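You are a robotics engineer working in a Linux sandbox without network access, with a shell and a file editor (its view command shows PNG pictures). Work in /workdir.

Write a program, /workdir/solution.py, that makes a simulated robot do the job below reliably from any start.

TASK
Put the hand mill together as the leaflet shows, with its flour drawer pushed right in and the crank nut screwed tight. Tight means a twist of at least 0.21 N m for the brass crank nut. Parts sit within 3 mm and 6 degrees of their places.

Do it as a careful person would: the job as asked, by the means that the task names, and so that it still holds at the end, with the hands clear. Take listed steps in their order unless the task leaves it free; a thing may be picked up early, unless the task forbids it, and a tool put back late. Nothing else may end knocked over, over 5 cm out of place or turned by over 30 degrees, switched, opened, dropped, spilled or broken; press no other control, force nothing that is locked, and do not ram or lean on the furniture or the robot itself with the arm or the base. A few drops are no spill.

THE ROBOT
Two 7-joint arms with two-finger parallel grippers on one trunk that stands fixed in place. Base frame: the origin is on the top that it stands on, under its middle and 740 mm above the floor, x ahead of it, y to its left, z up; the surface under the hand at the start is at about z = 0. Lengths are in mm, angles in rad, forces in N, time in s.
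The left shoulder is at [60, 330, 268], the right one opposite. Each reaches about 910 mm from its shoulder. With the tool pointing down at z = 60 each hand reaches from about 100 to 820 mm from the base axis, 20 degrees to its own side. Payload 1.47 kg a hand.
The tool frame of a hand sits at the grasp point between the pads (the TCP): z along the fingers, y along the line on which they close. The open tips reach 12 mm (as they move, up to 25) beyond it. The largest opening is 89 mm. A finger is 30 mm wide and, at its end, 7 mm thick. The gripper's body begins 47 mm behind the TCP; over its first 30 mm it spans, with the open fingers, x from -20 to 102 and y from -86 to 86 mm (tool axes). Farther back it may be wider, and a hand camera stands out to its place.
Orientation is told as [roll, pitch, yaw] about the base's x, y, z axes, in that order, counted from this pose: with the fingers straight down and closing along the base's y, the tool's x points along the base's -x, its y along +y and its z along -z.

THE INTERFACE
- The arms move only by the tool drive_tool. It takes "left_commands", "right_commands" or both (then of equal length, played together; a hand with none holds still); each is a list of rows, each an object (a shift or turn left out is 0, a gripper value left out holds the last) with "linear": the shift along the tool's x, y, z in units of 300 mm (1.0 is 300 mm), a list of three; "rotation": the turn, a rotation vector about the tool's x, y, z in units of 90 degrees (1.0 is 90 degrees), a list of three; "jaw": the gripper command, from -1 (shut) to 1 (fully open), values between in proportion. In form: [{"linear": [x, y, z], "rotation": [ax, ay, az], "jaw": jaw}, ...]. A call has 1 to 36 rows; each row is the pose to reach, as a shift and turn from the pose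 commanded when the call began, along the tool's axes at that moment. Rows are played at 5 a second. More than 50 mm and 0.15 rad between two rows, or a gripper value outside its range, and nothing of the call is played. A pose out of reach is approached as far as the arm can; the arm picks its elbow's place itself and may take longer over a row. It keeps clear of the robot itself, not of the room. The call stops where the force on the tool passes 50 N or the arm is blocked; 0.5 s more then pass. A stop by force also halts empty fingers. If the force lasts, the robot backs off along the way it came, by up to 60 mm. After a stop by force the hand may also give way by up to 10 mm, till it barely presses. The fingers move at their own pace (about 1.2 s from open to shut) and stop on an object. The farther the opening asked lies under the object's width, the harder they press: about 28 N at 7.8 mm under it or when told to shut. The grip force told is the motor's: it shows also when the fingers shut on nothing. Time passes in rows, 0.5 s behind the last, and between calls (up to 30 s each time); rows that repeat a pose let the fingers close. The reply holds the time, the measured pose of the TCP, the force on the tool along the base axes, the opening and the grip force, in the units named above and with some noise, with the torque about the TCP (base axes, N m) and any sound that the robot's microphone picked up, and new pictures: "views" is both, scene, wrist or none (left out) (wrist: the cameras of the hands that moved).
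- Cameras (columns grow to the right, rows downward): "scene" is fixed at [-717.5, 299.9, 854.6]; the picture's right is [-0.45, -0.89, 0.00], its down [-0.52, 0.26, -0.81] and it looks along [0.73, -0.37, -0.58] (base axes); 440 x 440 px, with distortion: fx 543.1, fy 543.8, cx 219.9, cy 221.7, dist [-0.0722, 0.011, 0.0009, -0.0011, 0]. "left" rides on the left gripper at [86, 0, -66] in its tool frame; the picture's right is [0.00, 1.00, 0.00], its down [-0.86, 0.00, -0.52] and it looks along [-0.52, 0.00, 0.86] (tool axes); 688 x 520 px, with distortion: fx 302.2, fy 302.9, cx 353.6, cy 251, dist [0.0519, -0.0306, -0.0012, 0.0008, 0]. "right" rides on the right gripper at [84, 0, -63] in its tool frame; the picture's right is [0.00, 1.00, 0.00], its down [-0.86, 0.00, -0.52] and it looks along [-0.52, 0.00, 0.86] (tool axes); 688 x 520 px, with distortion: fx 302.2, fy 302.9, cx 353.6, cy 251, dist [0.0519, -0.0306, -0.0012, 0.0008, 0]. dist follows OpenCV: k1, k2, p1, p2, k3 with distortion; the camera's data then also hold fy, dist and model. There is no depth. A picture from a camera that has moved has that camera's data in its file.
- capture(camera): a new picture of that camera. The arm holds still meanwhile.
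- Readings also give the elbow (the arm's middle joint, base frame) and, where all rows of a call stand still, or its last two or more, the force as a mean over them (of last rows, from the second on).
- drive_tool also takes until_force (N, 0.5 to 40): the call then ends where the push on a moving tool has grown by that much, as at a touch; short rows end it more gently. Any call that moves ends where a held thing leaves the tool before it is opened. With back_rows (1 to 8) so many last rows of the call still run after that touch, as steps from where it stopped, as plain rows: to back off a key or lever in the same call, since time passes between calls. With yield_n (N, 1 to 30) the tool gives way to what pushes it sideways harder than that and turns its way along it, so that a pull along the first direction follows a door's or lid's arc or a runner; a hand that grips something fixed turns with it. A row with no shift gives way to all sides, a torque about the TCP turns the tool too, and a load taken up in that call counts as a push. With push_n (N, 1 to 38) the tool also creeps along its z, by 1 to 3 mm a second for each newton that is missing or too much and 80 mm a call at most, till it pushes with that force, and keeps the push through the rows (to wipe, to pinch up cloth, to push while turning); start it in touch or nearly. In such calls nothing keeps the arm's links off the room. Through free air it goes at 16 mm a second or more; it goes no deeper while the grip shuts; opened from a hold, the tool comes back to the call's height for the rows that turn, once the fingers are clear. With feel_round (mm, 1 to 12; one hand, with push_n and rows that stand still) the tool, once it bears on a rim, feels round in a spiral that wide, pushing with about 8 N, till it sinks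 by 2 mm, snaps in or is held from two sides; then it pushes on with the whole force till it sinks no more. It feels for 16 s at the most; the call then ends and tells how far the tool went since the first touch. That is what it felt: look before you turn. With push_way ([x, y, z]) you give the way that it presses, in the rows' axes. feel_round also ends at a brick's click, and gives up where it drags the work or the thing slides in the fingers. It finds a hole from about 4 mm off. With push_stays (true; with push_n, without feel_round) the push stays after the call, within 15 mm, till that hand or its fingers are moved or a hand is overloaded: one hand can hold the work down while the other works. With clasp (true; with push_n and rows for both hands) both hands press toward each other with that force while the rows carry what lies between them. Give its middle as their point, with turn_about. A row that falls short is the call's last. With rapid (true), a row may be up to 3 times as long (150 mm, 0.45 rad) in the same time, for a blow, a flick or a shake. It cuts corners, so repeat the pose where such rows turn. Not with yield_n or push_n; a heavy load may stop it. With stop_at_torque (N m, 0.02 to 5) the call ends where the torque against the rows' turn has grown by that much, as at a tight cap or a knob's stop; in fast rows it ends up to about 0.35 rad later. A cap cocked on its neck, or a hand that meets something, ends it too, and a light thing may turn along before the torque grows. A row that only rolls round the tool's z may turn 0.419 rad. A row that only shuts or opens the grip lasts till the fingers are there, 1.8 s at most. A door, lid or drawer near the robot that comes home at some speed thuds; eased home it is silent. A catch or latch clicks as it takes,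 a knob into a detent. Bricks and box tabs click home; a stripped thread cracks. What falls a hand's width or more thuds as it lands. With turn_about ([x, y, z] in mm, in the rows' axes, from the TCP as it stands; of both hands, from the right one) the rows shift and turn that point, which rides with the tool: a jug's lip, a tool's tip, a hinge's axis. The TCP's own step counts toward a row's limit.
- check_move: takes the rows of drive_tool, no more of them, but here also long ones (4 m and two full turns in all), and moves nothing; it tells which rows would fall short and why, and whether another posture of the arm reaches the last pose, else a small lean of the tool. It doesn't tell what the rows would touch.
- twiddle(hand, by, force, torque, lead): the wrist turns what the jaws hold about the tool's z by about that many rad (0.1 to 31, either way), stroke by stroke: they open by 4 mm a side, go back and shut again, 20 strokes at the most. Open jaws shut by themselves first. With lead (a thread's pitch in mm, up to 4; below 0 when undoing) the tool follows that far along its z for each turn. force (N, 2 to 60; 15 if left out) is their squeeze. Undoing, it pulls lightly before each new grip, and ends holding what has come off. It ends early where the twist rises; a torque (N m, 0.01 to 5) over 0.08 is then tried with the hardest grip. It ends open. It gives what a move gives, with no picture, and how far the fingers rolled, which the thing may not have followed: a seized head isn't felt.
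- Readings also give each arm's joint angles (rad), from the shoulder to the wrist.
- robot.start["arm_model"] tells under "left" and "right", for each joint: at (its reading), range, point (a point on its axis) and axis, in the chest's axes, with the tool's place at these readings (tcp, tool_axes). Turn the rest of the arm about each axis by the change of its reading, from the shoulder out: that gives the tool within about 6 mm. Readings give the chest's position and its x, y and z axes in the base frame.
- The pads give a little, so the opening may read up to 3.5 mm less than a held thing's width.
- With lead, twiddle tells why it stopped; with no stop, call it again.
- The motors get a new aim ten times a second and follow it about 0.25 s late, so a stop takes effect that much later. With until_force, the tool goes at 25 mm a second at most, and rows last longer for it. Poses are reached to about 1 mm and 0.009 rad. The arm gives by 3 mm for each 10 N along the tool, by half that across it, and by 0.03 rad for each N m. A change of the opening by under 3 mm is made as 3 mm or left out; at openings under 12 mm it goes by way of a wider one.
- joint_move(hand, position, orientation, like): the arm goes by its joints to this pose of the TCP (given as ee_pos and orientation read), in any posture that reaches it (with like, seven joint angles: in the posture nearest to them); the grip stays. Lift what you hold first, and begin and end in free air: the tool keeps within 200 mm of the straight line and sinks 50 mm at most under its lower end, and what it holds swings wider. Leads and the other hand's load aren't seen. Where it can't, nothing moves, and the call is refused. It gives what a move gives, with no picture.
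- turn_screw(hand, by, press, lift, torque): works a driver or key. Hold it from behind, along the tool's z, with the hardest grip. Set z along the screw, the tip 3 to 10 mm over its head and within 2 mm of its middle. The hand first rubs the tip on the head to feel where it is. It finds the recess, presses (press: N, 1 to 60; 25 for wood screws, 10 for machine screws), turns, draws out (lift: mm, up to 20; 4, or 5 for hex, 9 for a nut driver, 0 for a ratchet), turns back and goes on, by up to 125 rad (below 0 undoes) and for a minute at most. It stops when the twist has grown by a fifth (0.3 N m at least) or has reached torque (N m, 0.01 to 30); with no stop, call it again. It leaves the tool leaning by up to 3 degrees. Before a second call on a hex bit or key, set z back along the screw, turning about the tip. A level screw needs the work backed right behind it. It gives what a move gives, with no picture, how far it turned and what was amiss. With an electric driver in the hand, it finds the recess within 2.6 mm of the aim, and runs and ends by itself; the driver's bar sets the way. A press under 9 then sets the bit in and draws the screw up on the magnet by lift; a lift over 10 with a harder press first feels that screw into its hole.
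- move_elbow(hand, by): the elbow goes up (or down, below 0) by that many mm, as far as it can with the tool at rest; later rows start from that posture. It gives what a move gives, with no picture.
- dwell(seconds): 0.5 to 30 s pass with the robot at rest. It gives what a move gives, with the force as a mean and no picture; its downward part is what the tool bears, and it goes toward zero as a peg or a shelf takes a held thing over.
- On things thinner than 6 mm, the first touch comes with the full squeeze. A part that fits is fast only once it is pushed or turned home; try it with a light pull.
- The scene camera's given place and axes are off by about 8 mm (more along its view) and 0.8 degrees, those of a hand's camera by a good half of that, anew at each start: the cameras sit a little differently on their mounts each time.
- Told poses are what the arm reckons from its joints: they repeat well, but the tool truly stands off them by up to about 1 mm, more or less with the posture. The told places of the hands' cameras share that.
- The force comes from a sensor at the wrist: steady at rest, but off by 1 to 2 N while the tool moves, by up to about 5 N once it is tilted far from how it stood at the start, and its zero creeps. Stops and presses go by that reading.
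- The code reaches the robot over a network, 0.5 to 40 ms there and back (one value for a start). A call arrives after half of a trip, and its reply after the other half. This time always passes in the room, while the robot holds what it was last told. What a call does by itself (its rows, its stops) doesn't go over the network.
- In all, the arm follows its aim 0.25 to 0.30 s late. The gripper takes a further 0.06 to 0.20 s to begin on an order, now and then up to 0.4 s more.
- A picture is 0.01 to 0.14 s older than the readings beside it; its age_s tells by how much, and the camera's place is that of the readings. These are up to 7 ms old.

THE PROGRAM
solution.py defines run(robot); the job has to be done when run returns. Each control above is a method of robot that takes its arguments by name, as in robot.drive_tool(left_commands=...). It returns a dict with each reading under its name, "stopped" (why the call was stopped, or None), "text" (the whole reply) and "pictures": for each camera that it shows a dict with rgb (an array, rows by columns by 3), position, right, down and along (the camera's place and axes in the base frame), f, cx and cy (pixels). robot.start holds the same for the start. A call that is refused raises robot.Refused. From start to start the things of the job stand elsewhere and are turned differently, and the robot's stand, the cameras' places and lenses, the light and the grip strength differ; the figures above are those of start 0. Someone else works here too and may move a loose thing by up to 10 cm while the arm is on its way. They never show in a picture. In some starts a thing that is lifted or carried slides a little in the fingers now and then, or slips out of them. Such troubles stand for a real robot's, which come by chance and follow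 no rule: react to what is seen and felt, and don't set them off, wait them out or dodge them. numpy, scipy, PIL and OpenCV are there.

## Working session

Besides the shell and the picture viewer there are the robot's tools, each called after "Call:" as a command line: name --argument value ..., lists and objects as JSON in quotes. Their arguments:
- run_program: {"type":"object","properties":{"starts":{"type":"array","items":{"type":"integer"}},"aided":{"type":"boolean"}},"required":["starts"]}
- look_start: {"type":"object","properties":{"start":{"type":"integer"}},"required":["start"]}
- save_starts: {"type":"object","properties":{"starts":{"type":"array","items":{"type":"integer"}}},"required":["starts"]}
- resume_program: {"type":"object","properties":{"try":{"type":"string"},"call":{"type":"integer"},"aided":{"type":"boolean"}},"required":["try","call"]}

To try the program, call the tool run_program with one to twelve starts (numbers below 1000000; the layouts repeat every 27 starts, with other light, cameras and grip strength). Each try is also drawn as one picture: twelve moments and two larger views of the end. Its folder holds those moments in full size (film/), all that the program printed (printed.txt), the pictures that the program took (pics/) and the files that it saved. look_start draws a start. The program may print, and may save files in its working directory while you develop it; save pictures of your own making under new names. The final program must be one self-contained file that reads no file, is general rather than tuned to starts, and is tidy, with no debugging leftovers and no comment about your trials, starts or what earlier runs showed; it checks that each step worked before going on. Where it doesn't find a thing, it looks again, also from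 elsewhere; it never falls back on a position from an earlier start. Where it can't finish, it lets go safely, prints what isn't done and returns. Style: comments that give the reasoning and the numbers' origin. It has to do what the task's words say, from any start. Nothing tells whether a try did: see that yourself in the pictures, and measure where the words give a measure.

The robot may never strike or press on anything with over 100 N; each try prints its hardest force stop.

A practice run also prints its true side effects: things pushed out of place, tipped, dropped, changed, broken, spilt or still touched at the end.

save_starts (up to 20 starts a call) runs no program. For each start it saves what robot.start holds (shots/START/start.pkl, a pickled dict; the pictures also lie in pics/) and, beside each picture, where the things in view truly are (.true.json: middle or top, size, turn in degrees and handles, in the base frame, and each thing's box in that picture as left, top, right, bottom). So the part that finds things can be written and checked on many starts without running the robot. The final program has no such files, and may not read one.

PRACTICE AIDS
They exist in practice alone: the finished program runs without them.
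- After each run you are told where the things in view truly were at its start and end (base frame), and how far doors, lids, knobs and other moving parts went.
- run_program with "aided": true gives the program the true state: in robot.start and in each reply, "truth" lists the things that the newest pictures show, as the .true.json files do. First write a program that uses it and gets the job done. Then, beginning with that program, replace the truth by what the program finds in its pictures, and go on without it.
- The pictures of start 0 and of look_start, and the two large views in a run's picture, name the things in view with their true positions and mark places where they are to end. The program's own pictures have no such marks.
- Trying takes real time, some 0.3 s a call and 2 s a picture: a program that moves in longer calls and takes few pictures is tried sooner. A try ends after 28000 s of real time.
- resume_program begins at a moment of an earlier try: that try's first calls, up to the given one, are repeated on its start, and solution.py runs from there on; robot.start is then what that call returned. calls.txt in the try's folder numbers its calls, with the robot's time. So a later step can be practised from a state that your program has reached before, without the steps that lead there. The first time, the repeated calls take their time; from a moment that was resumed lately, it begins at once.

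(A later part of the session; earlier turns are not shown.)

```bash
cd /workdir; cat dev/src/40_move.py dev/src/50_room.py
```

```text
# ---------------------------------------------------------------------------------------------
# Keeping clear, and moving
# ---------------------------------------------------------------------------------------------
OPEN = 88.8  # the largest opening
TRAVEL_SLACK = 15.0  # kept on top of all margins while an arm goes by its joints
SWEEP = np.array([450, 450, 300, 350, 150, 200, 60.0])  # roughly, mm of arm moved per rad


def outline_points(solids):
    """Points round the foot and the top of solids: enough to tell whether they would touch."""
    points = []
    for pose, (a, b, half_height, radius) in solids:
        if radius:
            angles = np.linspace(0, 2 * np.pi, 10 if radius > 15 else 4, endpoint=False)
            rim = radius * np.c_[np.cos(angles), np.sin(angles)]
        else:
            rim = [(x, y) for x in np.linspace(-a, a, 2 + int(a / 12))
                   for y in np.linspace(-b, b, 2 + int(b / 12)) if abs(x) == a or abs(y) == b]
        points += [carried(pose, np.array([(x, y, z) for x, y in rim]))
                   for z in (-half_height, half_height)]
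    return np.concatenate(points)


class Clearance:
    """Tells the slack of one arm: its least distance from anything, less the margin for it.

    The margins follow the models' accuracy: fingers and things are known to a millimetre or two,
    the links' spheres to about 10 mm, the wall to about 15 mm.
    """

    def __init__(self, arm, opening, load=(), skip=(), load_skip=None, other_q=None):
        """load: solids that the hand holds, in tool axes. skip: things left out. load_skip: things
        that the load is meant to meet; given this, it may meet the table, too. other_q: postures
        of the other arm to keep clear of, instead of its present one."""
        self.arm = arm
        room = arm.room
        hand = hand_spheres(opening)
        points = outline_points(load) if load else np.zeros((0, 3))
        self.hand = np.r_[hand, np.c_[points, np.zeros(len(points))]]
        self.radius = np.r_[LINKS[:, 4], self.hand[:, 3]]
        self.grown = self.radius + np.select([self.radius > 40, self.radius > 10], [10, 3], 0.5)
        is_load = self.radius == 0
        self.on_table = np.where(is_load & (load_skip is not None), -np.inf, self.grown)
        solids, margins, names = list(MAST), [6.0] * len(MAST), ["mast"] * len(MAST)
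        for name, thing in room.things.items():
            if name not in skip and thing.pose is not None and not thing.held:
                solids += placed(thing.pose, thing.solids)
                margins += [thing.margin] * len(thing.solids)
                names += [name] * len(thing.solids)
        self.solids = Solids(solids)
        self.allowance = (self.grown[:, None] + margins).astype(np.float32)
        self.allowance[np.ix_(is_load, np.isin(names, list(load_skip or ())))] = -np.inf
        other = room.other(arm)
        centres, radii = other.spheres(other.q if other_q is None else other_q, hand_spheres(other.opening))
        self.other = centres.reshape(-1, 3)
        self.other_radius = np.resize(radii, len(self.other))
        self.walls = room.walls
        link = np.r_[LINKS[:, 0], np.full(len(self.hand), 6)]
        self.moving = np.arange(len(link)) >= 5  # the first five spheres are the fixed pedestal
        big = (self.radius > 10) | is_load | (np.arange(len(link)) % 4 == 0)
        self.own_pairs = [(np.flatnonzero(big & (link >= 4)), np.flatnonzero(link <= 1)),
                          (np.flatnonzero(big & (link == 6)), np.flatnonzero(np.isin(link, (2, 3))))]

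    def surroundings(self, centres, which):
        """The slack of the chosen spheres toward all but the arm itself."""
        slack = (self.solids.distance(centres) - self.allowance[which]).min(-1)
        slack = np.minimum(slack, centres[..., 2] - self.on_table[which])
        if len(self.walls):
            to_wall = -(centres[..., :2] @ self.walls[:, :2].T + self.walls[:, 2]).max(-1)
            slack = np.minimum(slack, to_wall - self.grown[which] - 15)
        to_other = (cdist(centres.reshape(-1, 3), self.other) - self.other_radius).min(1)
        return np.minimum(slack, to_other.reshape(slack.shape) - self.grown[which] - 8).min(-1)

    def of_hand(self, tools):
        centres = np.array([carried(tool, self.hand[:, :3]) for tool in tools])
        return self.surroundings(centres, slice(len(LINKS), None))

    def of_postures(self, q):
        centres, _ = self.arm.spheres(q, self.hand)
        slack = self.surroundings(centres[:, self.moving], self.moving)
        for far, near in self.own_pairs:
            gaps = np.linalg.norm(centres[:, far, None] - centres[:, None, near], axis=-1)
            gaps -= self.radius[far, None] + self.radius[near] + 6
            slack = np.minimum(slack, gaps.min((1, 2)))
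        return slack

    def best_posture(self, tools):
        """(cost, posture) to begin with for going straight through the poses, or None.

        In straight moves the arm changes its joints as little as it can, so each posture is
        followed by the nearest one at the next pose.
        """
        steps = [tools[0]]
        for goal in tools[1:]:
            steps += between(steps[-1], goal, 35, 0.3)
        if self.of_hand(steps).min() < 0:
            return None
        trail = []
        for tool in steps:
            options = self.arm.postures(tool)
            if not len(options):
                return None
            trail.append(options[cdist(trail[-1], options).argmin(1)] if trail else options)
        trail = np.stack(trail, 1)
        trail = trail[np.abs(np.diff(trail, axis=1)).max((1, 2), initial=0) < 0.45]
        cost = self.arm.strain(trail).max(1, initial=0)
        order = np.argsort(cost)
        for first in range(0, len(order), 24):
            batch = order[first:first + 24:2]
            slack = self.of_postures(trail[batch].reshape(-1, 7)).reshape(len(batch), -1).min(1)
            if slack.max() >= 0:
                total = np.where(slack >= 0, cost[batch] + 4 / (slack + 2).clip(2, 20), np.inf)
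                return total.min(), trail[batch[total.argmin()], 0]
        return None

    def path(self, start, goal):
        """Postures between which the arm can go by its joints, or None.

        Shortest path over a set of way points; a leg is tested only once a path wants it.
        """
        ends = np.array([start, goal])
        end_slack = self.of_postures(ends)

        def spare(q):
            # The slack asked for tapers toward the ends, which may lie close to things.
            near = cdist(q * SWEEP, ends * SWEEP)
            asked = np.minimum((end_slack - 0.5 + 0.05 * near).min(1), TRAVEL_SLACK)
            return self.of_postures(q) - asked

        def leg_cost(a, b):
            q = np.linspace(a, b, 3 + int(np.abs((b - a) * SWEEP).sum() / 25))
            if spare(q[2::5]).min() < 0 or spare(q).min() < 0:
                return np.inf
            # A load is best carried upright.
            tilt = np.arccos(-self.arm.frames(q)[1][:, 6, 2, 2].clip(-1, 1)).max()
            return 2500 * max(0.0, tilt - 0.25) if (self.radius == 0).any() else 0.0

        if leg_cost(start, goal) == 0:
            return [start, goal]
        nodes = self.arm.way_points(start, goal)
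        nodes = np.r_[ends, nodes[spare(nodes) > 0]]
        length = cdist(nodes * SWEEP, nodes * SWEEP)
        cost, tested = length + length ** 2 / 3000 + 60, set()
        for _ in range(500):
            total, before = dijkstra(cost, indices=0, return_predecessors=True)
            if not np.isfinite(total[1]):
                break
            route = [1]
            while route[0]:
                route.insert(0, before[route[0]])
            legs = [leg for leg in zip(route, route[1:]) if leg not in tested]
            if not legs:
                return list(nodes[route])
            for a, b in legs:
                tested |= {(a, b), (b, a)}
                cost[a, b] = cost[b, a] = cost[a, b] + leg_cost(nodes[a], nodes[b])
        return None


def between(start, goal, step, turn):
    """Evenly spaced poses on the straight way from start to goal, without start."""
    six = six_of(inverse(start) @ goal)
    count = int(max(np.linalg.norm(six[:3]) / step, np.linalg.norm(six[3:]) / turn)) + 1
    return [start @ small_move(six * k / count) for k in range(1, count + 1)]


class Arm(Build):
    """One arm with its hand: readings and moves."""

    def __init__(self, name, robot, room):
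        super().__init__(name, robot.start)
        self.robot, self.room = robot, room
        self.random = np.random.default_rng(1)
        self.load = None  # the thing in the hand
        self.read(robot.start)
        self.aim = self.tool  # the commanded pose, from which rows count
        self.home = self.q  # where it waits while the other arm works
        self.mount = np.zeros(6)
        self.camera = inverse(self.tool) @ told_pose(robot.start["pictures"][name])

    def read(self, reply):
        turn = Rotation.from_euler("xyz", reply[self.name + "_orientation"]).as_matrix()
        self.tool = pose_of(reply[self.name + "_ee_pos"], turn) @ DOWN
        self.q = np.array(reply[self.name + "_joint angles"]) * self.signs
        self.opening = reply[self.name + "_grip_width"]
        self.force = np.array(reply[self.name + "_contact_force"])
        self.moment = np.array(reply[self.name + "_moment"])

    def call(self, control, aim, **arguments):
        """Runs a control that is meant to leave the commanded pose at aim."""
        reply = getattr(self.robot, control)(**arguments)
        self.room.last_arm = self
        for arm in self.room.arms:
            arm.read(reply)
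        # Readings scatter by up to 1.5 mm about the commanded pose, so the aim is the better guess
        # of it, unless the call ended elsewhere. A touch puts the tool off it, too.
        off = six_of(inverse(aim) @ self.tool)
        went_there = np.linalg.norm(off[:3]) < 2 and np.linalg.norm(off[3:]) < 0.02
        if reply["stopped"] or "push_n" in arguments:
            self.aim = self.tool
        else:
            self.aim = aim if went_there or "until_force" in arguments else self.tool
        if reply["stopped"] and "held thing left" in reply["stopped"]:
            raise Slipped("the part slipped out of the fingers")
        return reply

    def play(self, poses, opening=None, **options):
        rows = []
        for pose in poses:
            six = six_of(inverse(self.aim) @ pose)
            rows.append({"linear": (six[:3] / 300).tolist(),
                         "rotation": (six[3:] / (np.pi / 2)).tolist()})
            if opening is not None:
                rows[-1]["jaw"] = float(np.clip(2 * opening / OPEN - 1, -1, 1))
        return self.call("drive_tool", poses[-1], **{self.name + "_commands": rows}, **options)

    def straight(self, goal, step=25, **options):
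        """Goes straight to a pose at step mm a row. Tells whether it got there unstopped."""
        poses = between(self.aim, goal, step, 0.12)
        for first in range(0, len(poses), 36):
            if self.play(poses[first:first + 36], **options)["stopped"]:
                return False
        return True

    def go(self, goal, step=25):
        """A straight move through free air."""
        if not self.straight(goal, step) or apart(self.tool, goal) > 12:
            raise Trouble(f"the {self.name} hand was held up on its way")

    def grip(self, opening):
        aim = self.aim
        self.play([aim], opening)
        self.aim = aim

    def view_of(self, picture):
        # A picture comes without readings, but with the place of its camera.
        tool = told_pose(picture) @ inverse(self.camera)
        return View(picture, tool, self.mount, self.room.robot_spheres())

    def look(self):
        return self.view_of(self.robot.capture(camera=self.name)["pictures"][self.name])

    def clearance(self):
        """For the arm as it is now."""
        load = placed(self.load.in_hand, self.load.solids) if self.load else ()
        return Clearance(self, self.opening, load)

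    def way_points(self, start, goal):
        """Postures to travel by: above both ends, and scattered over the arm's reach."""
        found = []
        for end in (start, goal):
            for height in (30, 70, 120, 180, 250):
                options = self.postures(raised(self.tool_at(end), height))
                found += list(options[np.argsort(cdist([end], options)[0])[:1]])
        while len(found) < 170:
            place = self.random.uniform([-150, -650, -100], [650, 650, 170]) + self.shoulder
            options = self.postures(upright(*place, self.random.uniform(0, 7)) @ DOWN)
            if len(options):
                # Mostly easy postures, but some like those at the ends, should these be odd.
                like = (start, goal, None, None)[len(found) % 4]
                cost = (self.strain(options * [1, 1, 1, 1, 1, 1, 0]) if like is None
                        else cdist([like[:6]], options[:, :6])[0])
                q = options[cost.argmin()]
                share = np.linalg.norm((q - [start, goal])[:, :6] * SWEEP[:6], axis=1) + 1
                q[6] = (start[6] * share[1] + goal[6] * share[0]) / share.sum()
                q[6] = np.clip(q[6] + self.random.normal(0, 0.4), -2.8, 2.8)
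                found.append(q)
        # Postures round the direct way, for where the arm has to change its build on the way.
        nearby = np.linspace(start, goal, 60) + self.random.normal(0, 0.3, (60, 7))
        return np.r_[found, nearby[self.room_to_limits(nearby).min(1) > 0.1]]

    def try_travel(self, goal):
        """Goes to a posture by the joints, round all that is known to be in the way."""
        for _ in range(2):
            route = self.clearance().path(self.q, goal)
            if route and all(self.leg(a, b) for a, b in zip(route, route[1:])):
                return True
        return False

    def travel(self, goal):
        if not (self.try_travel(goal) or self.try_travel(goal)):
            raise Trouble(f"the {self.name} arm found no free way")

    def leg(self, start, goal):
        """joint_move takes another posture where the tool would stray 200 mm from the straight
        line or sink by 50 mm, so a leg is halved till it keeps well within that."""
        q = np.linspace(start, goal, 9)
        places = self.frames(q)[0][:, 6]
        stray = np.linalg.norm(places - np.linspace(places[0], places[-1], 9), axis=1).max()
        sink = places[[0, -1], 2].min() - places[:, 2].min()
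        if stray > 80 or sink > 20 or np.abs(goal - start)[:6].max() > 1.2:
            return self.leg(start, q[4]) and self.leg(q[4], goal)
        tool = self.tool_at(goal)
        angles = Rotation.from_matrix((tool @ DOWN)[:3, :3]).as_euler("xyz")
        try:
            reply = self.call("joint_move", tool, hand=self.name, position=tool[:3, 3].tolist(),
                              orientation=angles.tolist(), like=(goal * self.signs).tolist())
        except self.robot.Refused:
            return False
        if reply["stopped"]:
            raise Trouble(f"the {self.name} arm met something on its way")
        return np.abs(self.q - goal).max() < 0.3


# ---------------------------------------------------------------------------------------------
# The room: what is where
# ---------------------------------------------------------------------------------------------
LOOKOUT_HEIGHT = 335.0  # the open fingers then pass 58 mm over the tallest thing, the leaflet
LOOKOUT_TURNS = np.radians([-135, -45, 45, 135])  # of the last joint: four pictures all round


class Room:
    def __init__(self, robot):
        self.robot = robot
        self.things = mill_things()
        self.arms = [Arm(name, robot, self) for name in ("right", "left")]
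        pictures = robot.start["pictures"]
        self.overview = [arm.view_of(pictures[arm.name]) for arm in self.arms]
        self.scene = View(pictures["scene"], None, np.zeros(6), self.robot_spheres())
        self.been = np.zeros((0, 2))
        self.update_walls()

    def other(self, arm):
        return self.arms[arm is self.arms[0]]

    def robot_spheres(self):
        mast = np.array(beads(0, (0, 0, 25), (0, 0, 85), 60, 2) + beads(0, (-5, 0, 110), (-170, 0, 750), 30, 22))
        parts = [arm.spheres(arm.q, hand_spheres(arm.opening)) for arm in self.arms]
        parts.append((mast[:, 1:4], mast[:, 4]))
        return tuple(np.concatenate(arrays) for arrays in zip(*parts))

    def update_walls(self):
        """The wall stands behind the table, so it lies outside the convex hull of all the table
        that was seen and of the places where the arms were. A line is (nx, ny, d)."""
        table = seen_table(self.overview + [self.scene])
        self.table_edges = ConvexHull(table).equations
        self.been = np.r_[self.been, self.robot_spheres()[0][:, :2]]
        lines = ConvexHull(np.r_[table, self.been]).equations
        self.walls = lines[lines[:, 0] > 0.3]

    def standing(self, without=()):
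        return [thing for thing in self.things.values()
                if thing.pose is not None and not thing.held and thing not in without]

    def place_of(self, thing):
        holder = next((arm for arm in self.arms if arm.load is thing), None)
        return (holder.tool @ thing.in_hand if holder else thing.pose)[:3, 3]

    def sighting(self, view, thing):
        others = [solid for other in self.standing([thing]) for solid in placed(other.pose, other.solids)]
        for arm in self.arms:
            if arm.load and arm.load is not thing:
                others += placed(arm.tool @ arm.load.in_hand, arm.load.solids)
        return Sighting(view, thing, others)

    def go_to_lookout(self, arm, wanted):
        """Takes the hand as near to a place high over the table as it can turn all round there."""
        clearance = arm.clearance()
        places = grid_points(np.arange(60, 700, 40.0), np.arange(-600, 601, 40.0), LOOKOUT_HEIGHT)
        places = places.reshape(-1, 3)
        for place in places[np.argsort(np.linalg.norm(places[:, :2] - wanted, axis=1))[:150]]:
            x, y, _ = place - arm.shoulder
            options = arm.postures(upright(*place, np.arctan2(y, x) + np.pi) @ DOWN)
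            if len(options) and arm.strain(options).min() < 1:
                turning = np.tile(options[arm.strain(options).argmin()], (13, 1))
                turning[:, 6] = np.linspace(LOOKOUT_TURNS[0], LOOKOUT_TURNS[-1], 13)
                if clearance.of_postures(turning).min() > TRAVEL_SLACK:
                    arm.travel(turning[0 if arm.q[6] < 0 else -1])
                    return
        raise Trouble(f"the {arm.name} hand has no room to look round")

    def look_round(self, arm):
        views = []
        for turn in LOOKOUT_TURNS[::1 if arm.q[6] < 0 else -1]:
            if views:
                arm.travel(np.r_[arm.q[:6], turn])
            views.append(arm.look())
        return views

    def survey(self):
        # Till the things are found, anything up to the leaflet's height may stand anywhere.
        unknown = Thing("unknown", [block(210, 1200, -900, 900, 0, 265)], [circle(1, 0)])
        unknown.pose = np.eye(4)
        self.things["unknown"] = unknown
        for arm in sorted(self.arms, key=lambda arm: arm.mirror * arm.tool[1, 3] * -1):
            self.go_to_lookout(arm, (320, -230 * arm.mirror))
        rounds = {arm: self.look_round(arm) for arm in self.arms}
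        for views in rounds.values():
            calibrate_by_fingers(views)
            self.overview += views
        self.update_walls()
        self.find_things(self.overview)
        del self.things["unknown"]
        for arm, views in rounds.items():
            self.calibrate(views)
        for arm in self.arms:
            self.choose_home(arm)

    def calibrate(self, views):
        things = [thing for thing in self.standing() if thing.name not in ("shaft", "leaflet")]
        fingers = finger_sighting(views)
        play = {thing: STANDING for thing in things} | {fingers.thing: RIGID}
        for reaches in ((6, 4), (3, 2)):
            sightings = [self.sighting(view, thing) for view in views for thing in things]
            fit(sightings + [fingers], play, reaches, calibrate=True)
        for thing in things:
            thing.pose = upright(*thing.pose[:2, 3], 0, yaw_of(thing.pose))

    def choose_home(self, arm):
        """The arm waits drawn in, high up and turned away from the middle of the table."""
        clearance = arm.clearance()
        for bearing in np.radians([90, 110, 70, 130, 50, 150, 30]) * -arm.mirror:
            place = arm.shoulder + rot_z(bearing) @ [290, 0, LOOKOUT_HEIGHT - arm.shoulder[2]]
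            options = arm.postures(upright(*place, bearing + np.pi) @ DOWN)
            arm.home = options[arm.strain(options).argmin()]
            if clearance.of_postures(arm.home[None])[0] > TRAVEL_SLACK:
                return
        arm.home = arm.q

    def make_way_for(self, arm):
        other = self.other(arm)
        if np.abs(other.q - other.home).max() > 0.3:
            other.travel(other.home)


def finger_sighting(views):
    """The fingers are the one thing that stays dark in all pictures of a hand's camera."""
    view = copy.copy(views[0])
    view.smooth = np.max([each.smooth for each in views], axis=0)
    view.sight = np.full_like(view.sight, 1e4)
    return Sighting(view, open_fingers())


def calibrate_by_fingers(views):
    """A camera that sits 10 mm off sees the fingers 30 px off."""
    fingers = finger_sighting(views)
    fit([fingers], {fingers.thing: RIGID}, (40, 25, 12, 6, 3), calibrate=True)
    for view in views:
        view.draw_robot()
```

```bash
cd /workdir; cat dev/src/55_plan.py; sed -n 1,200p dev/src/60_job.py
```

```text
# ---------------------------------------------------------------------------------------------
# Choosing the hand and the grasp
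# ---------------------------------------------------------------------------------------------
TURNS = 16  # how many ways round a round part the hand may take it
EASY = 3.5  # a plan that costs less keeps both postures well off the joints' ends
FINGER_HALF_WIDTH = 15.0


class Grip:
    """A way to hold a part."""

    def __init__(self, width, opening, tips, lean, at=(0, 0), turns=range(TURNS)):
        """width: what the fingers close on; opening: theirs as they come; tips: their height over
        the part's foot; lean: the most that the hand may lean; turns: in 16ths of a circle."""
        self.width, self.opening, self.tips = width, opening, tips
        self.lean, self.at, self.turns = lean, at, turns
        self.release = min(opening, width + 9)

    def tool(self, turn, lean):
        """The tool's pose in the part's axes. Leaning keeps the tips' lower corner at its height."""
        tips = upright(*self.at, self.tips + FINGER_HALF_WIDTH * abs(np.sin(lean)), 2 * np.pi * turn / TURNS)
        return tips @ DOWN @ pose_of(turn=rot_y(lean)) @ upright(z=-finger_reach(self.width))

    def leaves_clear(self, thing, lean, turn):
        """Whether the hand's body and camera keep off the part."""
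        spheres = hand_spheres(self.width)
        spheres = spheres[spheres[:, 3] > 15]
        gaps = Solids(thing.solids).distance(carried(self.tool(turn, lean), spheres[:, :3]))
        return (gaps.min(1) - spheres[:, 3]).min() > 4


Plan = namedtuple("Plan", "cost arm grip grasp posture")


def equal_turns(count):
    return [upright(yaw=2 * np.pi * k / count) for k in range(count)]


def pick_way(thing, grasp):
    """The tool's poses from where it looks at a part down to where it holds it."""
    tool = thing.pose @ grasp
    return [raised(tool, max(110 - tool[2, 3], 60)), tool]


def joint_distance(a, b):
    return np.linalg.norm((a - b) * SWEEP) / 600


class Planner:
    def __init__(self, room):
        self.room = room

    def clearance(self, arm, opening, **options):
        """For an arm that works while the other one waits."""
        return Clearance(arm, opening, other_q=self.room.other(arm).home, **options)

    def to_place(self, arm, thing, grip, grasp, way):
        """(cost, posture) for taking a held part along a way, or None."""
        clearance = self.clearance(arm, grip.release, load=placed(inverse(grasp), thing.solids),
                                   skip=[thing.name], load_skip=["base", "crank"])
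        return clearance.best_posture([pose @ grasp for pose in way])

    def carry(self, thing, grips, way, seats, suits=None):
        """The arm and grasp that suit both a part's place and the way it is to go, or None.

        seats: how many turns of the part are equally good there. suits: a further test of the
        arm and its posture there. The hand leans only as far as it has to.
        """
        best = None
        for leans in ((0.0,), (0.2, -0.2), (0.4, -0.4), (0.6, -0.6)):
            for arm in self.room.arms:
                for grip in grips:
                    for lean in leans:
                        plans = self.with_grip(arm, thing, grip, lean, way, seats, suits)
                        best = min(plans + [best] * bool(best), default=None, key=lambda plan: plan.cost)
            if best and best.cost < EASY:
                break
        return best

    def with_grip(self, arm, thing, grip, lean, way, seats, suits):
        if abs(lean) > grip.lean:
            return []
        clearance = self.clearance(arm, grip.opening, skip=[thing.name])
        plans, places = [], {}
        for turn in grip.turns:
            grasp = grip.tool(turn, lean)
            pick = grip.leaves_clear(thing, lean, turn) and clearance.best_posture(pick_way(thing, grasp))
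            for seat, turned in enumerate(equal_turns(seats) if pick else []):
                key = (turn + seat * TURNS // seats) % TURNS if thing.symmetry != 1 else (turn, seat)
                if key not in places:
                    place = self.to_place(arm, thing, grip, grasp, [pose @ turned for pose in way])
                    places[key] = place if place and (not suits or suits(arm, place[1])) else None
                if places[key]:
                    cost = pick[0] + places[key][0] + joint_distance(pick[1], places[key][1]) * 0.5
                    plans.append(Plan(cost + 1.5 * abs(lean), arm, grip, grasp, pick[1]))
        return plans

    def free_spots(self, thing, keep_off=()):
        """Poses at which a part could stand, with room for the fingers round it: first those that
        are near it and lie well for both arms. keep_off: points to stay 170 mm away from."""
        places = grid_points(np.arange(140, 660, 30.0), np.arange(-560, 561, 30.0), 0).reshape(-1, 3)
        radius = np.linalg.norm(outline_points(thing.solids)[:, :2], axis=1).max()
        solids = MAST + [solid for other in self.room.standing([thing]) for solid in placed(other.pose, other.solids)]
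        gap = Solids(solids).distance(places + [0, 0, 8]).min(1) - radius
        edges = self.room.table_edges
        free = (gap > 22) & ((places[:, :2] @ edges[:, :2].T + edges[:, 2]).max(1) < -radius - 30)
        for point in keep_off:
            free &= np.linalg.norm(places[:, :2] - point[:2], axis=1) > 170
        reach = np.array([np.linalg.norm(places[:, :2] - arm.shoulder[:2], axis=1) for arm in self.room.arms])
        free &= reach.min(0) > 200
        cost = (np.maximum(np.abs(reach - 420) - 130, 0).sum(0) + 2 * np.maximum(50 - gap, 0)
                + 0.3 * np.linalg.norm(places - self.room.place_of(thing), axis=1))
        spots = []
        for place in places[free][np.argsort(cost[free])]:
            if all(np.linalg.norm(place - spot) > 70 for spot in spots):
                spots.append(place)
        yaws = np.arange(4) * np.pi / 2 + 0.4 if thing.symmetry == 1 else [0.0]
        return [upright(*spot, yaw) for spot in spots[:8] for yaw in yaws]

    def crank_stop(self, helper, axis, other_q, crank_yaw):
        """(cost, posture, way) for a hand to lay its shut fingers into the path of the crank's
        knob, or None. It comes from the side, under the other hand, which turns above the nut."""
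        clearance = Clearance(helper, 0, skip=["crank"], other_q=other_q)
        x, y = helper.shoulder[:2] - axis[:2, 3]
        best = None
        for bearing in np.arctan2(y, x) + np.radians([0, 30, -30, 60, -60, 90, -90]):
            if min(abs(wrap(bearing - crank_yaw + side)) for side in (0, np.pi)) < 0.5:
                continue
            for dip in (0.0, 0.3):
                for roll in (np.pi, np.pi / 2, -np.pi / 2, 0):
                    # The knob passes from 59 to 81 mm out and up to 46 mm over the crank's foot,
                    # the counterweight up to 13 mm.
                    tips = axis @ upright(yaw=bearing) @ pose_of((56, 0, 33), rot_y(-np.pi / 2 - dip) @ rot_z(roll))
                    way = [tips @ upright(z=-finger_reach(0) - back) for back in (60, 0)]
                    plan = clearance.best_posture(way)
                    if plan and (best is None or plan[0] < best[0]):
                        best = (*plan, way)
            if best and best[0] < EASY / 2:
                break
        return best


# ---------------------------------------------------------------------------------------------
# The job
# ---------------------------------------------------------------------------------------------
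TOUCH = 5.0  # N: well over the sensor's error in motion, well under the 14 N at which parts slide
CREEP = 1.2  # mm a row; a stop then comes 1.5 mm late, which is 5 N more
# Between the pads a part may slide and nod, but hardly move across them or turn otherwise.
IN_FINGERS = [2.5, 0.3, 5.0, 0.004, 0.06, 0.015]
SIDES, ENDS = (4, 12), (0, 8)  # turns that close the fingers along a part's x, and along its y


class Step:
    """A part that is lowered onto the mill's axis."""

    def __init__(self, name, grips, host, seat, entry, seats=TURNS):
        """host: the part that centres it. seat: its foot's height when home; entry: the height at
        which it may first touch. seats: how many turns of it fit."""
        self.name, self.grips, self.host = name, grips, host
        self.seat, self.entry, self.seats = seat, entry, seats

    def way(self, host):
        """The part's poses in the base's axes, from where it hovers to where it is let go."""
        return [host @ upright(z=z) for z in (max(self.entry + 18, self.seat + 45), self.seat)]


class DrawerStep(Step):
    HOME = upright(0, -70.2, 15)

    def way(self, host):
        """It is set on the apron, 3 mm short of the slot, and taken in as far as the fingers allow."""
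        return [upright(0, -143, 65), upright(0, -143, self.seat), upright(0, -120, self.seat)]


STEPS = [
    DrawerStep("drawer", [Grip(56, 70, 8, 0.4, (0, y), SIDES) for y in (19, 29)], "base", 15, 15, 1),
    Step("bed stone", [Grip(58, 74, 10, 0.4)], "base", 62, 98, 4),
    Step("runner stone", [Grip(58, 74, 3, 0.6)], "base", 86, 98),
    Step("casing", [Grip(84, OPEN, 32, 0.4)], "base", 62, 126),
    Step("cover", [Grip(54, 70, 16, 0.2)], "casing", 121, 128),
    Step("hopper", [Grip(22.4, 32, 38, 0.4)], "cover", 134, 148),
    Step("shaft", [Grip(14.2, 34, 100, 0.6)], "runner stone", 110, 194, 4),
    Step("crank", [Grip(25, 40, 1.5, 0.2, turns=ENDS)], "shaft", 228, 254, 4),
    Step("nut", [Grip(29.5, 44, 3, 0.0)], "shaft", 247, 254)]

# Further grips, good enough for moving a part on the table.
SPARE_GRIPS = {
    "drawer": [Grip(4, 26, 10, 0.4, (x, 36), SIDES) for x in (26, -26)] + [Grip(4, 26, 10, 0.4, (0, 68), ENDS)],
    "cover": [Grip(84, OPEN, 2, 0.6)],
    "nut": [Grip(29.5, 44, 2, 0.6)]}


class Job:
    def __init__(self, robot):
        self.room = Room(robot)
        self.planner = Planner(self.room)
        self.things = self.room.things
        self.mill = self.things["base"]  # it takes in each part that is home
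        self.fitted = {"base": np.eye(4)}  # the poses of those parts' tops, in the base's axes

    # --- Planning ----------------------------------------------------------------------------

    def host_of(self, step):
        """Where the mill's axis lies for a part, and how its square is turned, in the base's axes."""
        top = self.fitted[step.host]
        return upright(*top[:2, 3], 0, yaw_of(top))

    def way_in(self, step):
        return [self.mill.pose @ pose for pose in step.way(self.host_of(step))]

    def plan(self, step):
        suits = self.can_screw if step.name == "nut" else None
        return self.planner.carry(self.things[step.name], step.grips, self.way_in(step), step.seats, suits)

    def plan_move(self, step, spot):
        thing = self.things[step.name]
        grips = step.grips + SPARE_GRIPS.get(step.name, [])
        return self.planner.carry(thing, grips, way_down(spot), 1 if thing.symmetry == 1 else TURNS)

    def plan_if(self, step, poses):
        """The plan there would be if things stood at these poses, or (None) nowhere."""
        before = {thing: thing.pose for thing in poses}
        for thing, pose in poses.items():
            thing.pose = pose
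        plan = self.plan(step)
        for thing, pose in before.items():
            thing.pose = pose
        return plan

    def prepare(self, step):
        """Where the step has no easy plan: (part's step, plan, spot) for moving one part on the
        table so that it gets one, or None. That part is a neighbour in the way, or the step's own."""
        thing = self.things[step.name]
        now = self.plan(step)
        limit = now.cost - 1.5 if now else np.inf
        ends = [thing.pose[:3, 3], self.way_in(step)[1][:3, 3]]
        near = [each for each in STEPS[STEPS.index(step) + 1:] if each.name != "shaft"
                and cdist([self.things[each.name].pose[:3, 3]], ends).min() < 170]
        gone = {self.things[each.name]: None for each in near}

        def helps(poses):
            plan = self.plan_if(step, poses)
            return plan and plan.cost < limit

        if near and helps(gone):
            # Those that may stay are put back one by one; one of the rest is moved.
            for each in near:
                other = self.things[each.name]
                if helps({key: None for key in gone if key is not other}):
                    del gone[other]
                    continue
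                for spot in self.planner.free_spots(other, ends):
                    plan = self.plan_move(each, spot)
                    if plan:
                        return each, plan, spot
        for spot in self.planner.free_spots(thing, ends[1:] * (step.name == "drawer")) * (step.name != "shaft"):
            plan = helps({thing: spot}) and self.plan_move(step, spot)
            if plan:
                return step, plan, spot
        return None

    def turning(self, posture):
        """The postures of an arm whose hand turns all round."""
        postures = np.tile(posture, (13, 1))
        postures[:, 6] = np.linspace(-3, 3, 13)
        return postures

    def can_screw(self, arm, posture):
        tool = raised(arm.tool_at(posture), -50)
        options = arm.postures(tool)
        low = options[cdist([posture], options).argmin()]
        clearance = self.planner.clearance(arm, 40, skip=["nut", "crank"])
        return clearance.of_postures(self.turning(low)).min() > 0

    # --- Taking and putting down -------------------------------------------------------------

    def measure(self, view, thing, play=STANDING):
        """Fits a thing to a picture; tells whether it was found there."""
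        before = thing.pose
        share = fit([self.room.sighting(view, thing)], {thing: play}, (8, 4, 2))
        print("measure", thing.name, round(share, 2), six_of(inverse(before) @ thing.pose))
        if share < 0.4:
            thing.pose = before
        return share >= 0.4

    def measure_held(self, view, thing):
        """Parts slide in the fingers, so the pose in the hand is measured before it matters."""
        before = thing.in_hand
        tips = inverse(before) @ upright(z=finger_reach(self.grip.width) - 6)
        share = fit([self.room.sighting(view, thing)], {thing: play_of(IN_FINGERS, tips)}, (14, 7, 3, 2))
        print("held", thing.name, round(share, 2), six_of(thing.in_hand @ inverse(before)), thing.in_hand[:3, 3] - before[:3, 3])
        if share < 0.4 or thing.name == "shaft":
            thing.in_hand = before

    def pick(self, thing, plan):
        arm, grip = plan.arm, plan.grip
        self.grip = grip
        self.room.make_way_for(arm)
        arm.grip(grip.opening)
        arm.travel(plan.posture)
        view = arm.look()
        before = thing.pose
        if thing.name == "shaft":
            found = self.measure(view, self.things["holder"])
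            thing.pose = raised(self.things["holder"].pose, 8)
        else:
            found = self.measure(view, thing)
        yaw = yaw_of(thing.pose if thing.symmetry else before)
        thing.pose = upright(*thing.pose[:2, 3], before[2, 3], yaw)
        if not found:
            raise Lost(f"the {thing.name} is no longer where it was")
        above, tool = pick_way(thing, plan.grasp)
        arm.go(above)
        if not arm.straight(tool, 4, until_force=TOUCH):
            raise Lost(f"the fingers met something on their way down to the {thing.name}")
        arm.grip(0)
        if abs(arm.opening - grip.width) > 3.5:
            raise Lost(f"the fingers did not close on the {thing.name}")
        # Closing centres the part between the pads.
        off = (inverse(arm.tool) @ tool)[:3, 3] * [1, 0, 1]
        thing.in_hand, arm.load = pose_of(off) @ inverse(plan.grasp), thing
        arm.look()
        arm.go(above, 8)
        self.measure_held(arm.look(), thing)

    def bring(self, arm, way, seats):
        """Takes the held part to the beginning of a way; tells how it is turned for that."""
        thing, options = arm.load, []
        for turned in equal_turns(seats):
            plan = self.planner.to_place(arm, thing, self.grip, inverse(thing.in_hand), [pose @ turned for pose in way])
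            if plan:
                options.append((plan[0] + 0.5 * joint_distance(arm.q, plan[1]), plan[1], turned))
        for _, posture, turned in sorted(options, key=lambda option: option[0]):
            if (thing.name != "nut" or self.can_screw(arm, posture)) and arm.try_travel(posture):
                return turned
        raise Trouble(f"there is no free way for the {thing.name}")

    def let_go(self, arm, rise):
        thing = arm.load
        thing.pose = arm.tool @ thing.in_hand
```

```bash
cd /workdir; sed -n 200,400p dev/src/60_job.py; cat dev/hook_log.py dev/hook_aid.py; cat dev/data.py dev/tr.sh; ls dev runs
```

```text
        thing.pose = arm.tool @ thing.in_hand
        thing.in_hand = arm.load = None
        arm.grip(self.grip.release)
        arm.go(raised(arm.aim, rise), 12)

    def put_down(self, arm, spot):
        thing = arm.load
        turned = self.bring(arm, way_down(spot), 1 if thing.symmetry == 1 else TURNS)
        self.measure_held(arm.look(), thing)
        tool = spot @ turned @ inverse(thing.in_hand)
        arm.go(raised(tool, 12), 10)
        arm.straight(raised(tool, -6), CREEP, until_force=TOUCH)
        self.let_go(arm, 60)
        thing.pose = upright(*thing.pose[:2, 3], 0, yaw_of(thing.pose))

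    # --- Fitting -----------------------------------------------------------------------------

    def take_in(self, thing):
        self.fitted[thing.name] = inverse(self.mill.pose) @ thing.pose @ upright(z=thing.height)
        self.mill.take_in(self.things.pop(thing.name))

    def hover(self, arm, step):
        """Brings the part over its place and measures both; gives the tool's way from there."""
        turned = self.bring(arm, self.way_in(step), step.seats)
        view = arm.look()
        self.measure_held(view, arm.load)
        if not self.measure(view, self.mill):
            raise Lost("the mill is no longer where it was")
        return [pose @ turned @ inverse(arm.load.in_hand) for pose in self.way_in(step)]

    def lower_home(self, arm, step, home):
        """Lowers the tool to the pose home, feeling for the hole where the part catches."""
        arm.go(raised(home, step.entry - step.seat + 4), 8)
        for attempt in range(5):
            arm.straight(raised(arm.aim, home[2, 3] - arm.aim[2, 3] - 4), CREEP, until_force=TOUCH)
            short = arm.tool[2, 3] - home[2, 3]
            print(step.name, "short", round(short, 1), (arm.tool[:2, 3] - home[:2, 3]), arm.force)
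            if short < 2.5:
                return
            down = (arm.aim[:3, :3].T @ [0, 0, -1]).tolist()
            if attempt % 2 == 0 or step.seats == TURNS:
                arm.play([arm.aim] * 4, push_n=9, push_way=down, feel_round=3 + attempt)
            else:
                # A square may be turned off its socket.
                axis = upright(*(arm.aim @ arm.load.in_hand)[:3, 3])
                angles = 0.1 * attempt * np.sin(np.linspace(0, 2 * np.pi, 25)[1:])
                arm.play([axis @ upright(yaw=angle) @ inverse(axis) @ arm.aim for angle in angles], push_n=6, push_way=down)
        raise Trouble(f"the {step.name} does not go in")

    def fit_part(self, arm, step):
        thing = arm.load
        above, home = self.hover(arm, step)
        self.lower_home(arm, step, home)
        if step.name == "nut":
            self.screw(arm)
            return
        self.let_go(arm, above[2, 3] - arm.aim[2, 3])
        view = arm.look()
        self.measure(view, self.mill)
        if step.name != "shaft":
            thing.pose = upright(*thing.pose[:3, 3], yaw_of(thing.pose))
            self.measure(view, thing, play_of([2, 2, 3, 0.005, 0.005, 0.1]))
        own = inverse(self.mill.pose) @ thing.pose
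        print(step.name, "sits", six_of(own))
        if step.name != "crank":
            self.take_in(thing)

    def fit_drawer(self, arm, step):
        drawer = arm.load
        above, on_apron, inside = self.hover(arm, step)
        arm.go(above)
        arm.go(raised(on_apron, 6), 8)
        arm.straight(raised(on_apron, -3), 0.8, until_force=3)
        print("apron", arm.tool[2, 3] - on_apron[2, 3])
        height = arm.tool[2, 3] + 0.7 - on_apron[2, 3]
        arm.go(raised(on_apron, height))
        if not arm.straight(raised(inside, height), CREEP, until_force=TOUCH):
            raise Trouble("the drawer caught on its slot")
        self.let_go(arm, 60)
        self.push_drawer(drawer)

    def push_drawer(self, drawer):
        """The fingers' edges push on the drawer's front, to both sides of its knob."""
        start = (inverse(self.mill.pose) @ drawer.pose)[1, 3]
        options = []
        for arm in self.room.arms:
            clearance = self.planner.clearance(arm, 36, skip=["drawer"])
            for lean in (0, 0.2, -0.2, 0.4, -0.4):
                for turn in SIDES:
                    tool = Grip(36, 36, 16, lean).tool(turn, lean)
                    spheres = hand_spheres(36)
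                    centres = carried(tool, spheres[:, :3])
                    ahead = (centres[:, 1] + spheres[:, 3])[centres[:, 2] < 39].max() + 8
                    way = [self.mill.pose @ upright(0, y - ahead, z) @ tool
                           for y, z in ((start - 5, 70), (start - 5, 15), (-72, 15))]
                    plan = clearance.best_posture(way)
                    if plan:
                        cost = plan[0] + 3 * abs(lean) + 0.5 * joint_distance(arm.q, plan[1])
                        options.append((cost, arm, plan[1], way))
        if not options:
            raise Trouble("no hand can push the drawer")
        _, arm, posture, way = min(options, key=lambda option: option[0])
        self.room.make_way_for(arm)
        arm.grip(36)
        arm.travel(posture)
        before = self.mill.pose
        self.measure(arm.look(), self.mill)
        way = [self.mill.pose @ inverse(before) @ pose for pose in way]
        arm.go(way[0])
        if not arm.straight(way[1], 4, until_force=TOUCH):
            raise Trouble("the fingers met something in front of the drawer")
        inward = self.mill.pose[:3, 1]
        arm.straight(pose_of(8 * inward) @ way[2], CREEP, until_force=TOUCH)
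        print("pushed", (arm.tool - way[2])[:3, 3] @ inward)
        arm.go(pose_of(-6 * inward) @ arm.aim)
        arm.go(raised(arm.aim, 55))
        view = arm.look()
        drawer.pose = self.mill.pose @ DrawerStep.HOME
        self.measure(view, self.mill)
        self.measure(view, drawer, play_of([1, 5, 1, 0.005, 0.005, 0.01]))
        print("drawer sits", six_of(inverse(self.mill.pose) @ drawer.pose))
        self.take_in(drawer)

    def screw(self, arm):
        nut, crank, helper = arm.load, self.things["crank"], self.room.other(arm)
        axis = upright(*crank.pose[:3, 3])
        stop = self.planner.crank_stop(helper, axis, self.turning(arm.q), yaw_of(crank.pose))
        if not stop:
            raise Trouble("the other hand cannot reach the crank")
        _, posture, way = stop
        helper.grip(0)
        helper.travel(posture)
        helper.look()
        helper.go(way[1], 8)
        nut.in_hand = arm.load = None
        for _ in range(4):
            reply = arm.call("twiddle", arm.aim, hand=arm.name, by=25, force=15, torque=0.3, lead=1.25)
            arm.look()
            print("twiddle", reply["text"][-600:])
            if reply["stopped"] or reply["fingers rolled"] < 24:
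                break
        arm.grip(0)
        for _ in range(2):
            arm.play([arm.aim @ upright(yaw=0.03 * k) for k in range(1, 16)], stop_at_torque=0.3)
            arm.look()
        arm.grip(44)
        helper.go(way[0])
        arm.go(raised(arm.aim, 50))
        arm.look()

    # --- The whole ---------------------------------------------------------------------------

    def attempt(self, step):
        plan = self.plan(step)
        move = (not plan or plan.cost > 2 * EASY) and self.prepare(step)
        print("plan", step.name, plan and (round(plan.cost, 1), plan.arm.name, round(tilt_of(plan.grasp), 2), plan.posture), move and move[0].name)
        if move:
            moved, plan, spot = move
            self.pick(self.things[moved.name], plan)
            self.put_down(plan.arm, spot)
            return False
        if not plan:
            raise RuntimeError("no plan")
        self.pick(self.things[step.name], plan)
        (self.fit_drawer if step.name == "drawer" else self.fit_part)(plan.arm, step)
        return True

    def run(self):
        self.room.survey()
        for step in STEPS:
            for _ in range(6):
                try:
                    if self.attempt(step):
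                        break
                except (Slipped, Lost) as trouble:
                    print("TROUBLE", step.name, trouble)
                    arm = self.room.last_arm
                    if arm.load and isinstance(trouble, Lost):
                        raise
                    if arm.load:
                        arm.load.in_hand = arm.load = None
                    arm.look()
                    arm.grip(self.grip.opening)
                    arm.go(raised(arm.aim, max(30, 200 - arm.aim[2, 3])))
                    self.room.find_things([arm.look()])


def way_down(spot):
    return [raised(spot, 55), spot]


def run(robot):
    Job(robot).run()


# ======================= dev hooks (not in the final program) =======================
import pickle as _pickle, sys as _sys, time as _time, traceback as _tb
np.set_printoptions(suppress=True, precision=2, linewidth=160)
LOG = []
TRUTH = {}
class _Robot:
    def __init__(self, robot):
        self._r = robot; self.start = robot.start; self.Refused = robot.Refused; self.n = 0; self.pics = 0
        self._note(robot.start)
    def _note(self, reply):
        for t in reply.get("truth") or []: TRUTH[t["name"]] = t
    def __getattr__(self, name):
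        def f(**k):
            self.n += 1
            try:
                r = getattr(self._r, name)(**k)
            except self.Refused as e:
                print(f"  [{self.n}] {name} REFUSED {e}"); raise
            self._note(r)
            self.last = r
            return r
        return f
TRACE = open("trace.txt", "w")
_call = Arm.call
def _call2(self, control, aim, **k):
    try:
        return _call(self, control, aim, **k)
    finally:
        r = self.robot.last
        opts = {a: b for a, b in k.items() if not a.endswith("commands") and a not in ("hand", "position", "orientation", "like")}
        rows = k.get(self.name + "_commands", [])
        off = six_of(inverse(aim) @ self.tool)
        known = ("text", "truth", "pictures", "arm_model", "t", "stopped")
        extra = {a: b for a, b in r.items() if not a.startswith(("left_", "right_", "chest", "stopped ", "left joints", "right joints")) and a not in known}
        stop = (r.get("stopped") or "").replace("the force on the tool changed by as much as was asked; the commanded pose now lies on the row's line, as far along as the tool got", "touch")
        fr = _sys._getframe(1); chain = []
        while fr and len(chain) < 4 and fr.f_code.co_name != "run":
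            chain.append(fr.f_code.co_name); fr = fr.f_back
        print(self.robot.n, f"t={r.get('t')}", self.name[0], "<".join(chain), len(rows), opts or "", "aim", aim[:3, 3].round(1), "off", off[:3].round(1), (off[3:] * 1000).round(), "F", self.force, "M", self.moment, "w", self.opening, stop, extra or "", file=TRACE, flush=True)
        if "push_n" in k or control == "twiddle": print("   TEXT", " | ".join(l for l in r["text"].splitlines() if not l.startswith(("left_", "right_", "chest", "truth")))[:900], file=TRACE, flush=True)
Arm.call = _call2
_print = print
def print(*a, **k):
    if "file" in k or not QUIET or a[0] in ("cpu", "TROUBLE"): _print(*a, **k)
    if "file" not in k: _print("#", *a, file=TRACE, flush=True)
QUIET = True
_look = Arm.look
def _look2(self):
    r = self.robot.capture(camera=self.name); pic = r["pictures"][self.name]
    self.robot.pics += 1
    fr = _sys._getframe(1)
    LOG.append(dict(call=self.robot.n, arm=self.name, where=fr.f_code.co_name, line=fr.f_lineno, pic={k: v for k, v in pic.items() if k != "rgb"}, png=cv2.imencode(".png", np.asarray(pic["rgb"], np.uint8))[1] if SAVE_PICS else None,
                    truth=r.get("truth"), all_truth=dict(TRUTH), q={a.name: a.q for a in self.room.arms}, opening={a.name: a.opening for a in self.room.arms}, tool=self.tool, camera=self.camera,
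                    mount=self.mount.copy(), poses={n: t.pose for n, t in self.room.things.items()}, load=self.load and (self.load.name, self.load.in_hand)))
    return self.view_of(pic)
Arm.look = _look2
SAVE_PICS = False
_run = run
def run(robot):
    t = _time.process_time()
    rb = _Robot(robot)
    try:
        _run(rb)
    except Exception:
        _tb.print_exc(file=TRACE); _print(_tb.format_exc().splitlines()[-1])
    finally:
        _pickle.dump(LOG, open("log.pkl", "wb"))
        print("cpu", round(_time.process_time() - t), "calls", rb.n, "pics", rb.pics)
TRUE_NAMES={'hand mill base':('base',(0,20,-49)),'flour drawer':('drawer',(0,-20,-20)),'grey bed stone':('bed stone',(0,0,-12)),'beige runner stone':('runner stone',(0,0,-20)),
 'stone casing':('casing',(0,0,-33)),'mill cover':('cover',(0,0,-13.5)),'blue hopper':('hopper',(0,0,-30)),'drive shaft':('shaft',(0,0,-72)),'mill crank':('crank',(-4.5,0,-23)),
 'brass crank nut':('nut',(0,0,-8.5)),'mill leaflet':('leaflet',(0,0,-132.5)),'shaft holder':('holder',(0,0,-20))}
def true_poses(truth):
    out={}
    for t in truth:
        if t['name'] in TRUE_NAMES:
            n,o=TRUE_NAMES[t['name']]
            p=upright(*t['centre'],np.radians(t['yaw']))@upright(*o)
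            if abs(p[2,3])<1.1: p[2,3]=0
            out[n]=p
    return out
def _find(self, views):
    for t in TRUTH.values():
        if t['tilt'] > 8: print('TILTED', t); raise RuntimeError('tilted')
    for n, p in true_poses(list(TRUTH.values())).items():
        if n in self.things and (self.things[n].pose is None or apart(p, self.things[n].pose) > 6): self.things[n].pose = p
    if self.things['holder'].pose is None: self.things['holder'].pose = raised(self.things['shaft'].pose, -8)
    print("missing:", [n for n, t in self.things.items() if t.pose is None])
Room.find_things = _find
from common import *
class FakeRoom: pass
_B={}
def builds(s):
    if s not in _B:
        st=pickle.load(open(f'/workdir/shots/{s%27}/start.pkl','rb')); _B[s]={n:Build(n,st) for n in('left','right')}
    return _B[s]
MASTB=np.array(beads(0, (0, 0, 25), (0, 0, 85), 60, 2) + beads(0, (-5, 0, 110), (-170, 0, 750), 30, 22))
def load(run):
    d=glob.glob('/workdir/runs/*'+run.replace(':','_start'))[0]; s=int(d.split('start')[1])
    L=pickle.load(open(d+'/log.pkl','rb')); fs=[f for f in sorted(glob.glob(d+'/pics/*.png'),key=lambda f:int(os.path.basename(f).split('_')[0])) if not os.path.basename(f).startswith('000')]
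    assert len(fs)==len(L),(run,len(fs),len(L))
    for e,f in zip(L,fs): e['file']=f; e['s']=s; e['run']=run
    return L
def view(e,mount):
    pic=dict(e['pic'],rgb=cv2.imread(e['file'])[...,::-1]); B=builds(e['s'])
    tool=told_pose(pic)@inverse(e['camera']); parts=[(MASTB[:,1:4],MASTB[:,4])]
    for n,b in B.items():
        c,r=b.spheres(e['q'][n],hand_spheres(e['opening'][n]))
        if n==e['arm']: h=hand_spheres(e['opening'][n]); c[len(LINKS):]=carried(tool,h[:,:3])
        parts.append((c,r))
    return View(pic,tool,mount,tuple(np.concatenate(a) for a in zip(*parts)))
def scene_of(e):
    """things at their true poses for this picture; the held one in hand"""
    T=mill_things(); TP=true_poses([t for t in e['all_truth'].values() if t['tilt']<3])
    for n,p in TP.items(): T[n].pose=p
    if e['load']:
        n,ih=e['load']; th=T[n]; ih=ih.copy(); now=true_poses(e['truth']).get(n)
        if now is not None: ih=upright(z=(inverse(e['tool'])@now)[2,3]-ih[2,3])@ih
        th.in_hand=ih; th.pose=None
    return T
def sight(v,T,th):
    oth=[s for o in T.values() if o is not th and (o.pose is not None or o.held) for s in placed(v.tool@o.in_hand if o.held else o.pose,o.solids)]
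    return Sighting(v,th,oth)
#!/bin/bash
# tr.sh RUN:START [regex]  : comment lines, stops and push texts
d=$(ls -d /workdir/runs/*${1/:/_start}); grep -E "${2:-^#|stopped|TEXT|Error|Trouble}" $d/trace.txt | sed -E "s/right joints allow[^|]*//; s/left joints allow[^|]*//; s/ +/ /g; s/the commanded pose[^{]*//; s/play<straight<//; s/\{'until_force': [0-9.]+\}//" | cut -c1-${3:-210}
dev:
build.sh
common.py
data.py
e1.py
e2.py
e3.py
e4.py
hook_aid.py
hook_log.py
k0.py
kin0.py
lay.py
lay.txt
lay0.png
lay1.png
lg.py
mont.py
p0.txt
p1.txt
plot.py
rect.py
scenes0.png
scenes1.png
scenes2.png
sph.py
sph2.py
src
src_v1
t_cam.py
t_d1.py
t_d2.py
t_d3.py
t_d4.py
t_fing.py
t_h.py
t_p2.py
t_p3.py
t_p4.py
t_plan.py
t_top.py
t_wall.py
t_x.py
tr.sh
tri.py
truthmap.py
v.png
v2.png
xlib.py

runs:
002_start1
004_start4
005_start4
006_start4
007_start14
008_start21
009_start9
010_start9
011_start16
012_start2
012_start3
012_start5
012_start9
013_start9
014_start10
014_start16
```

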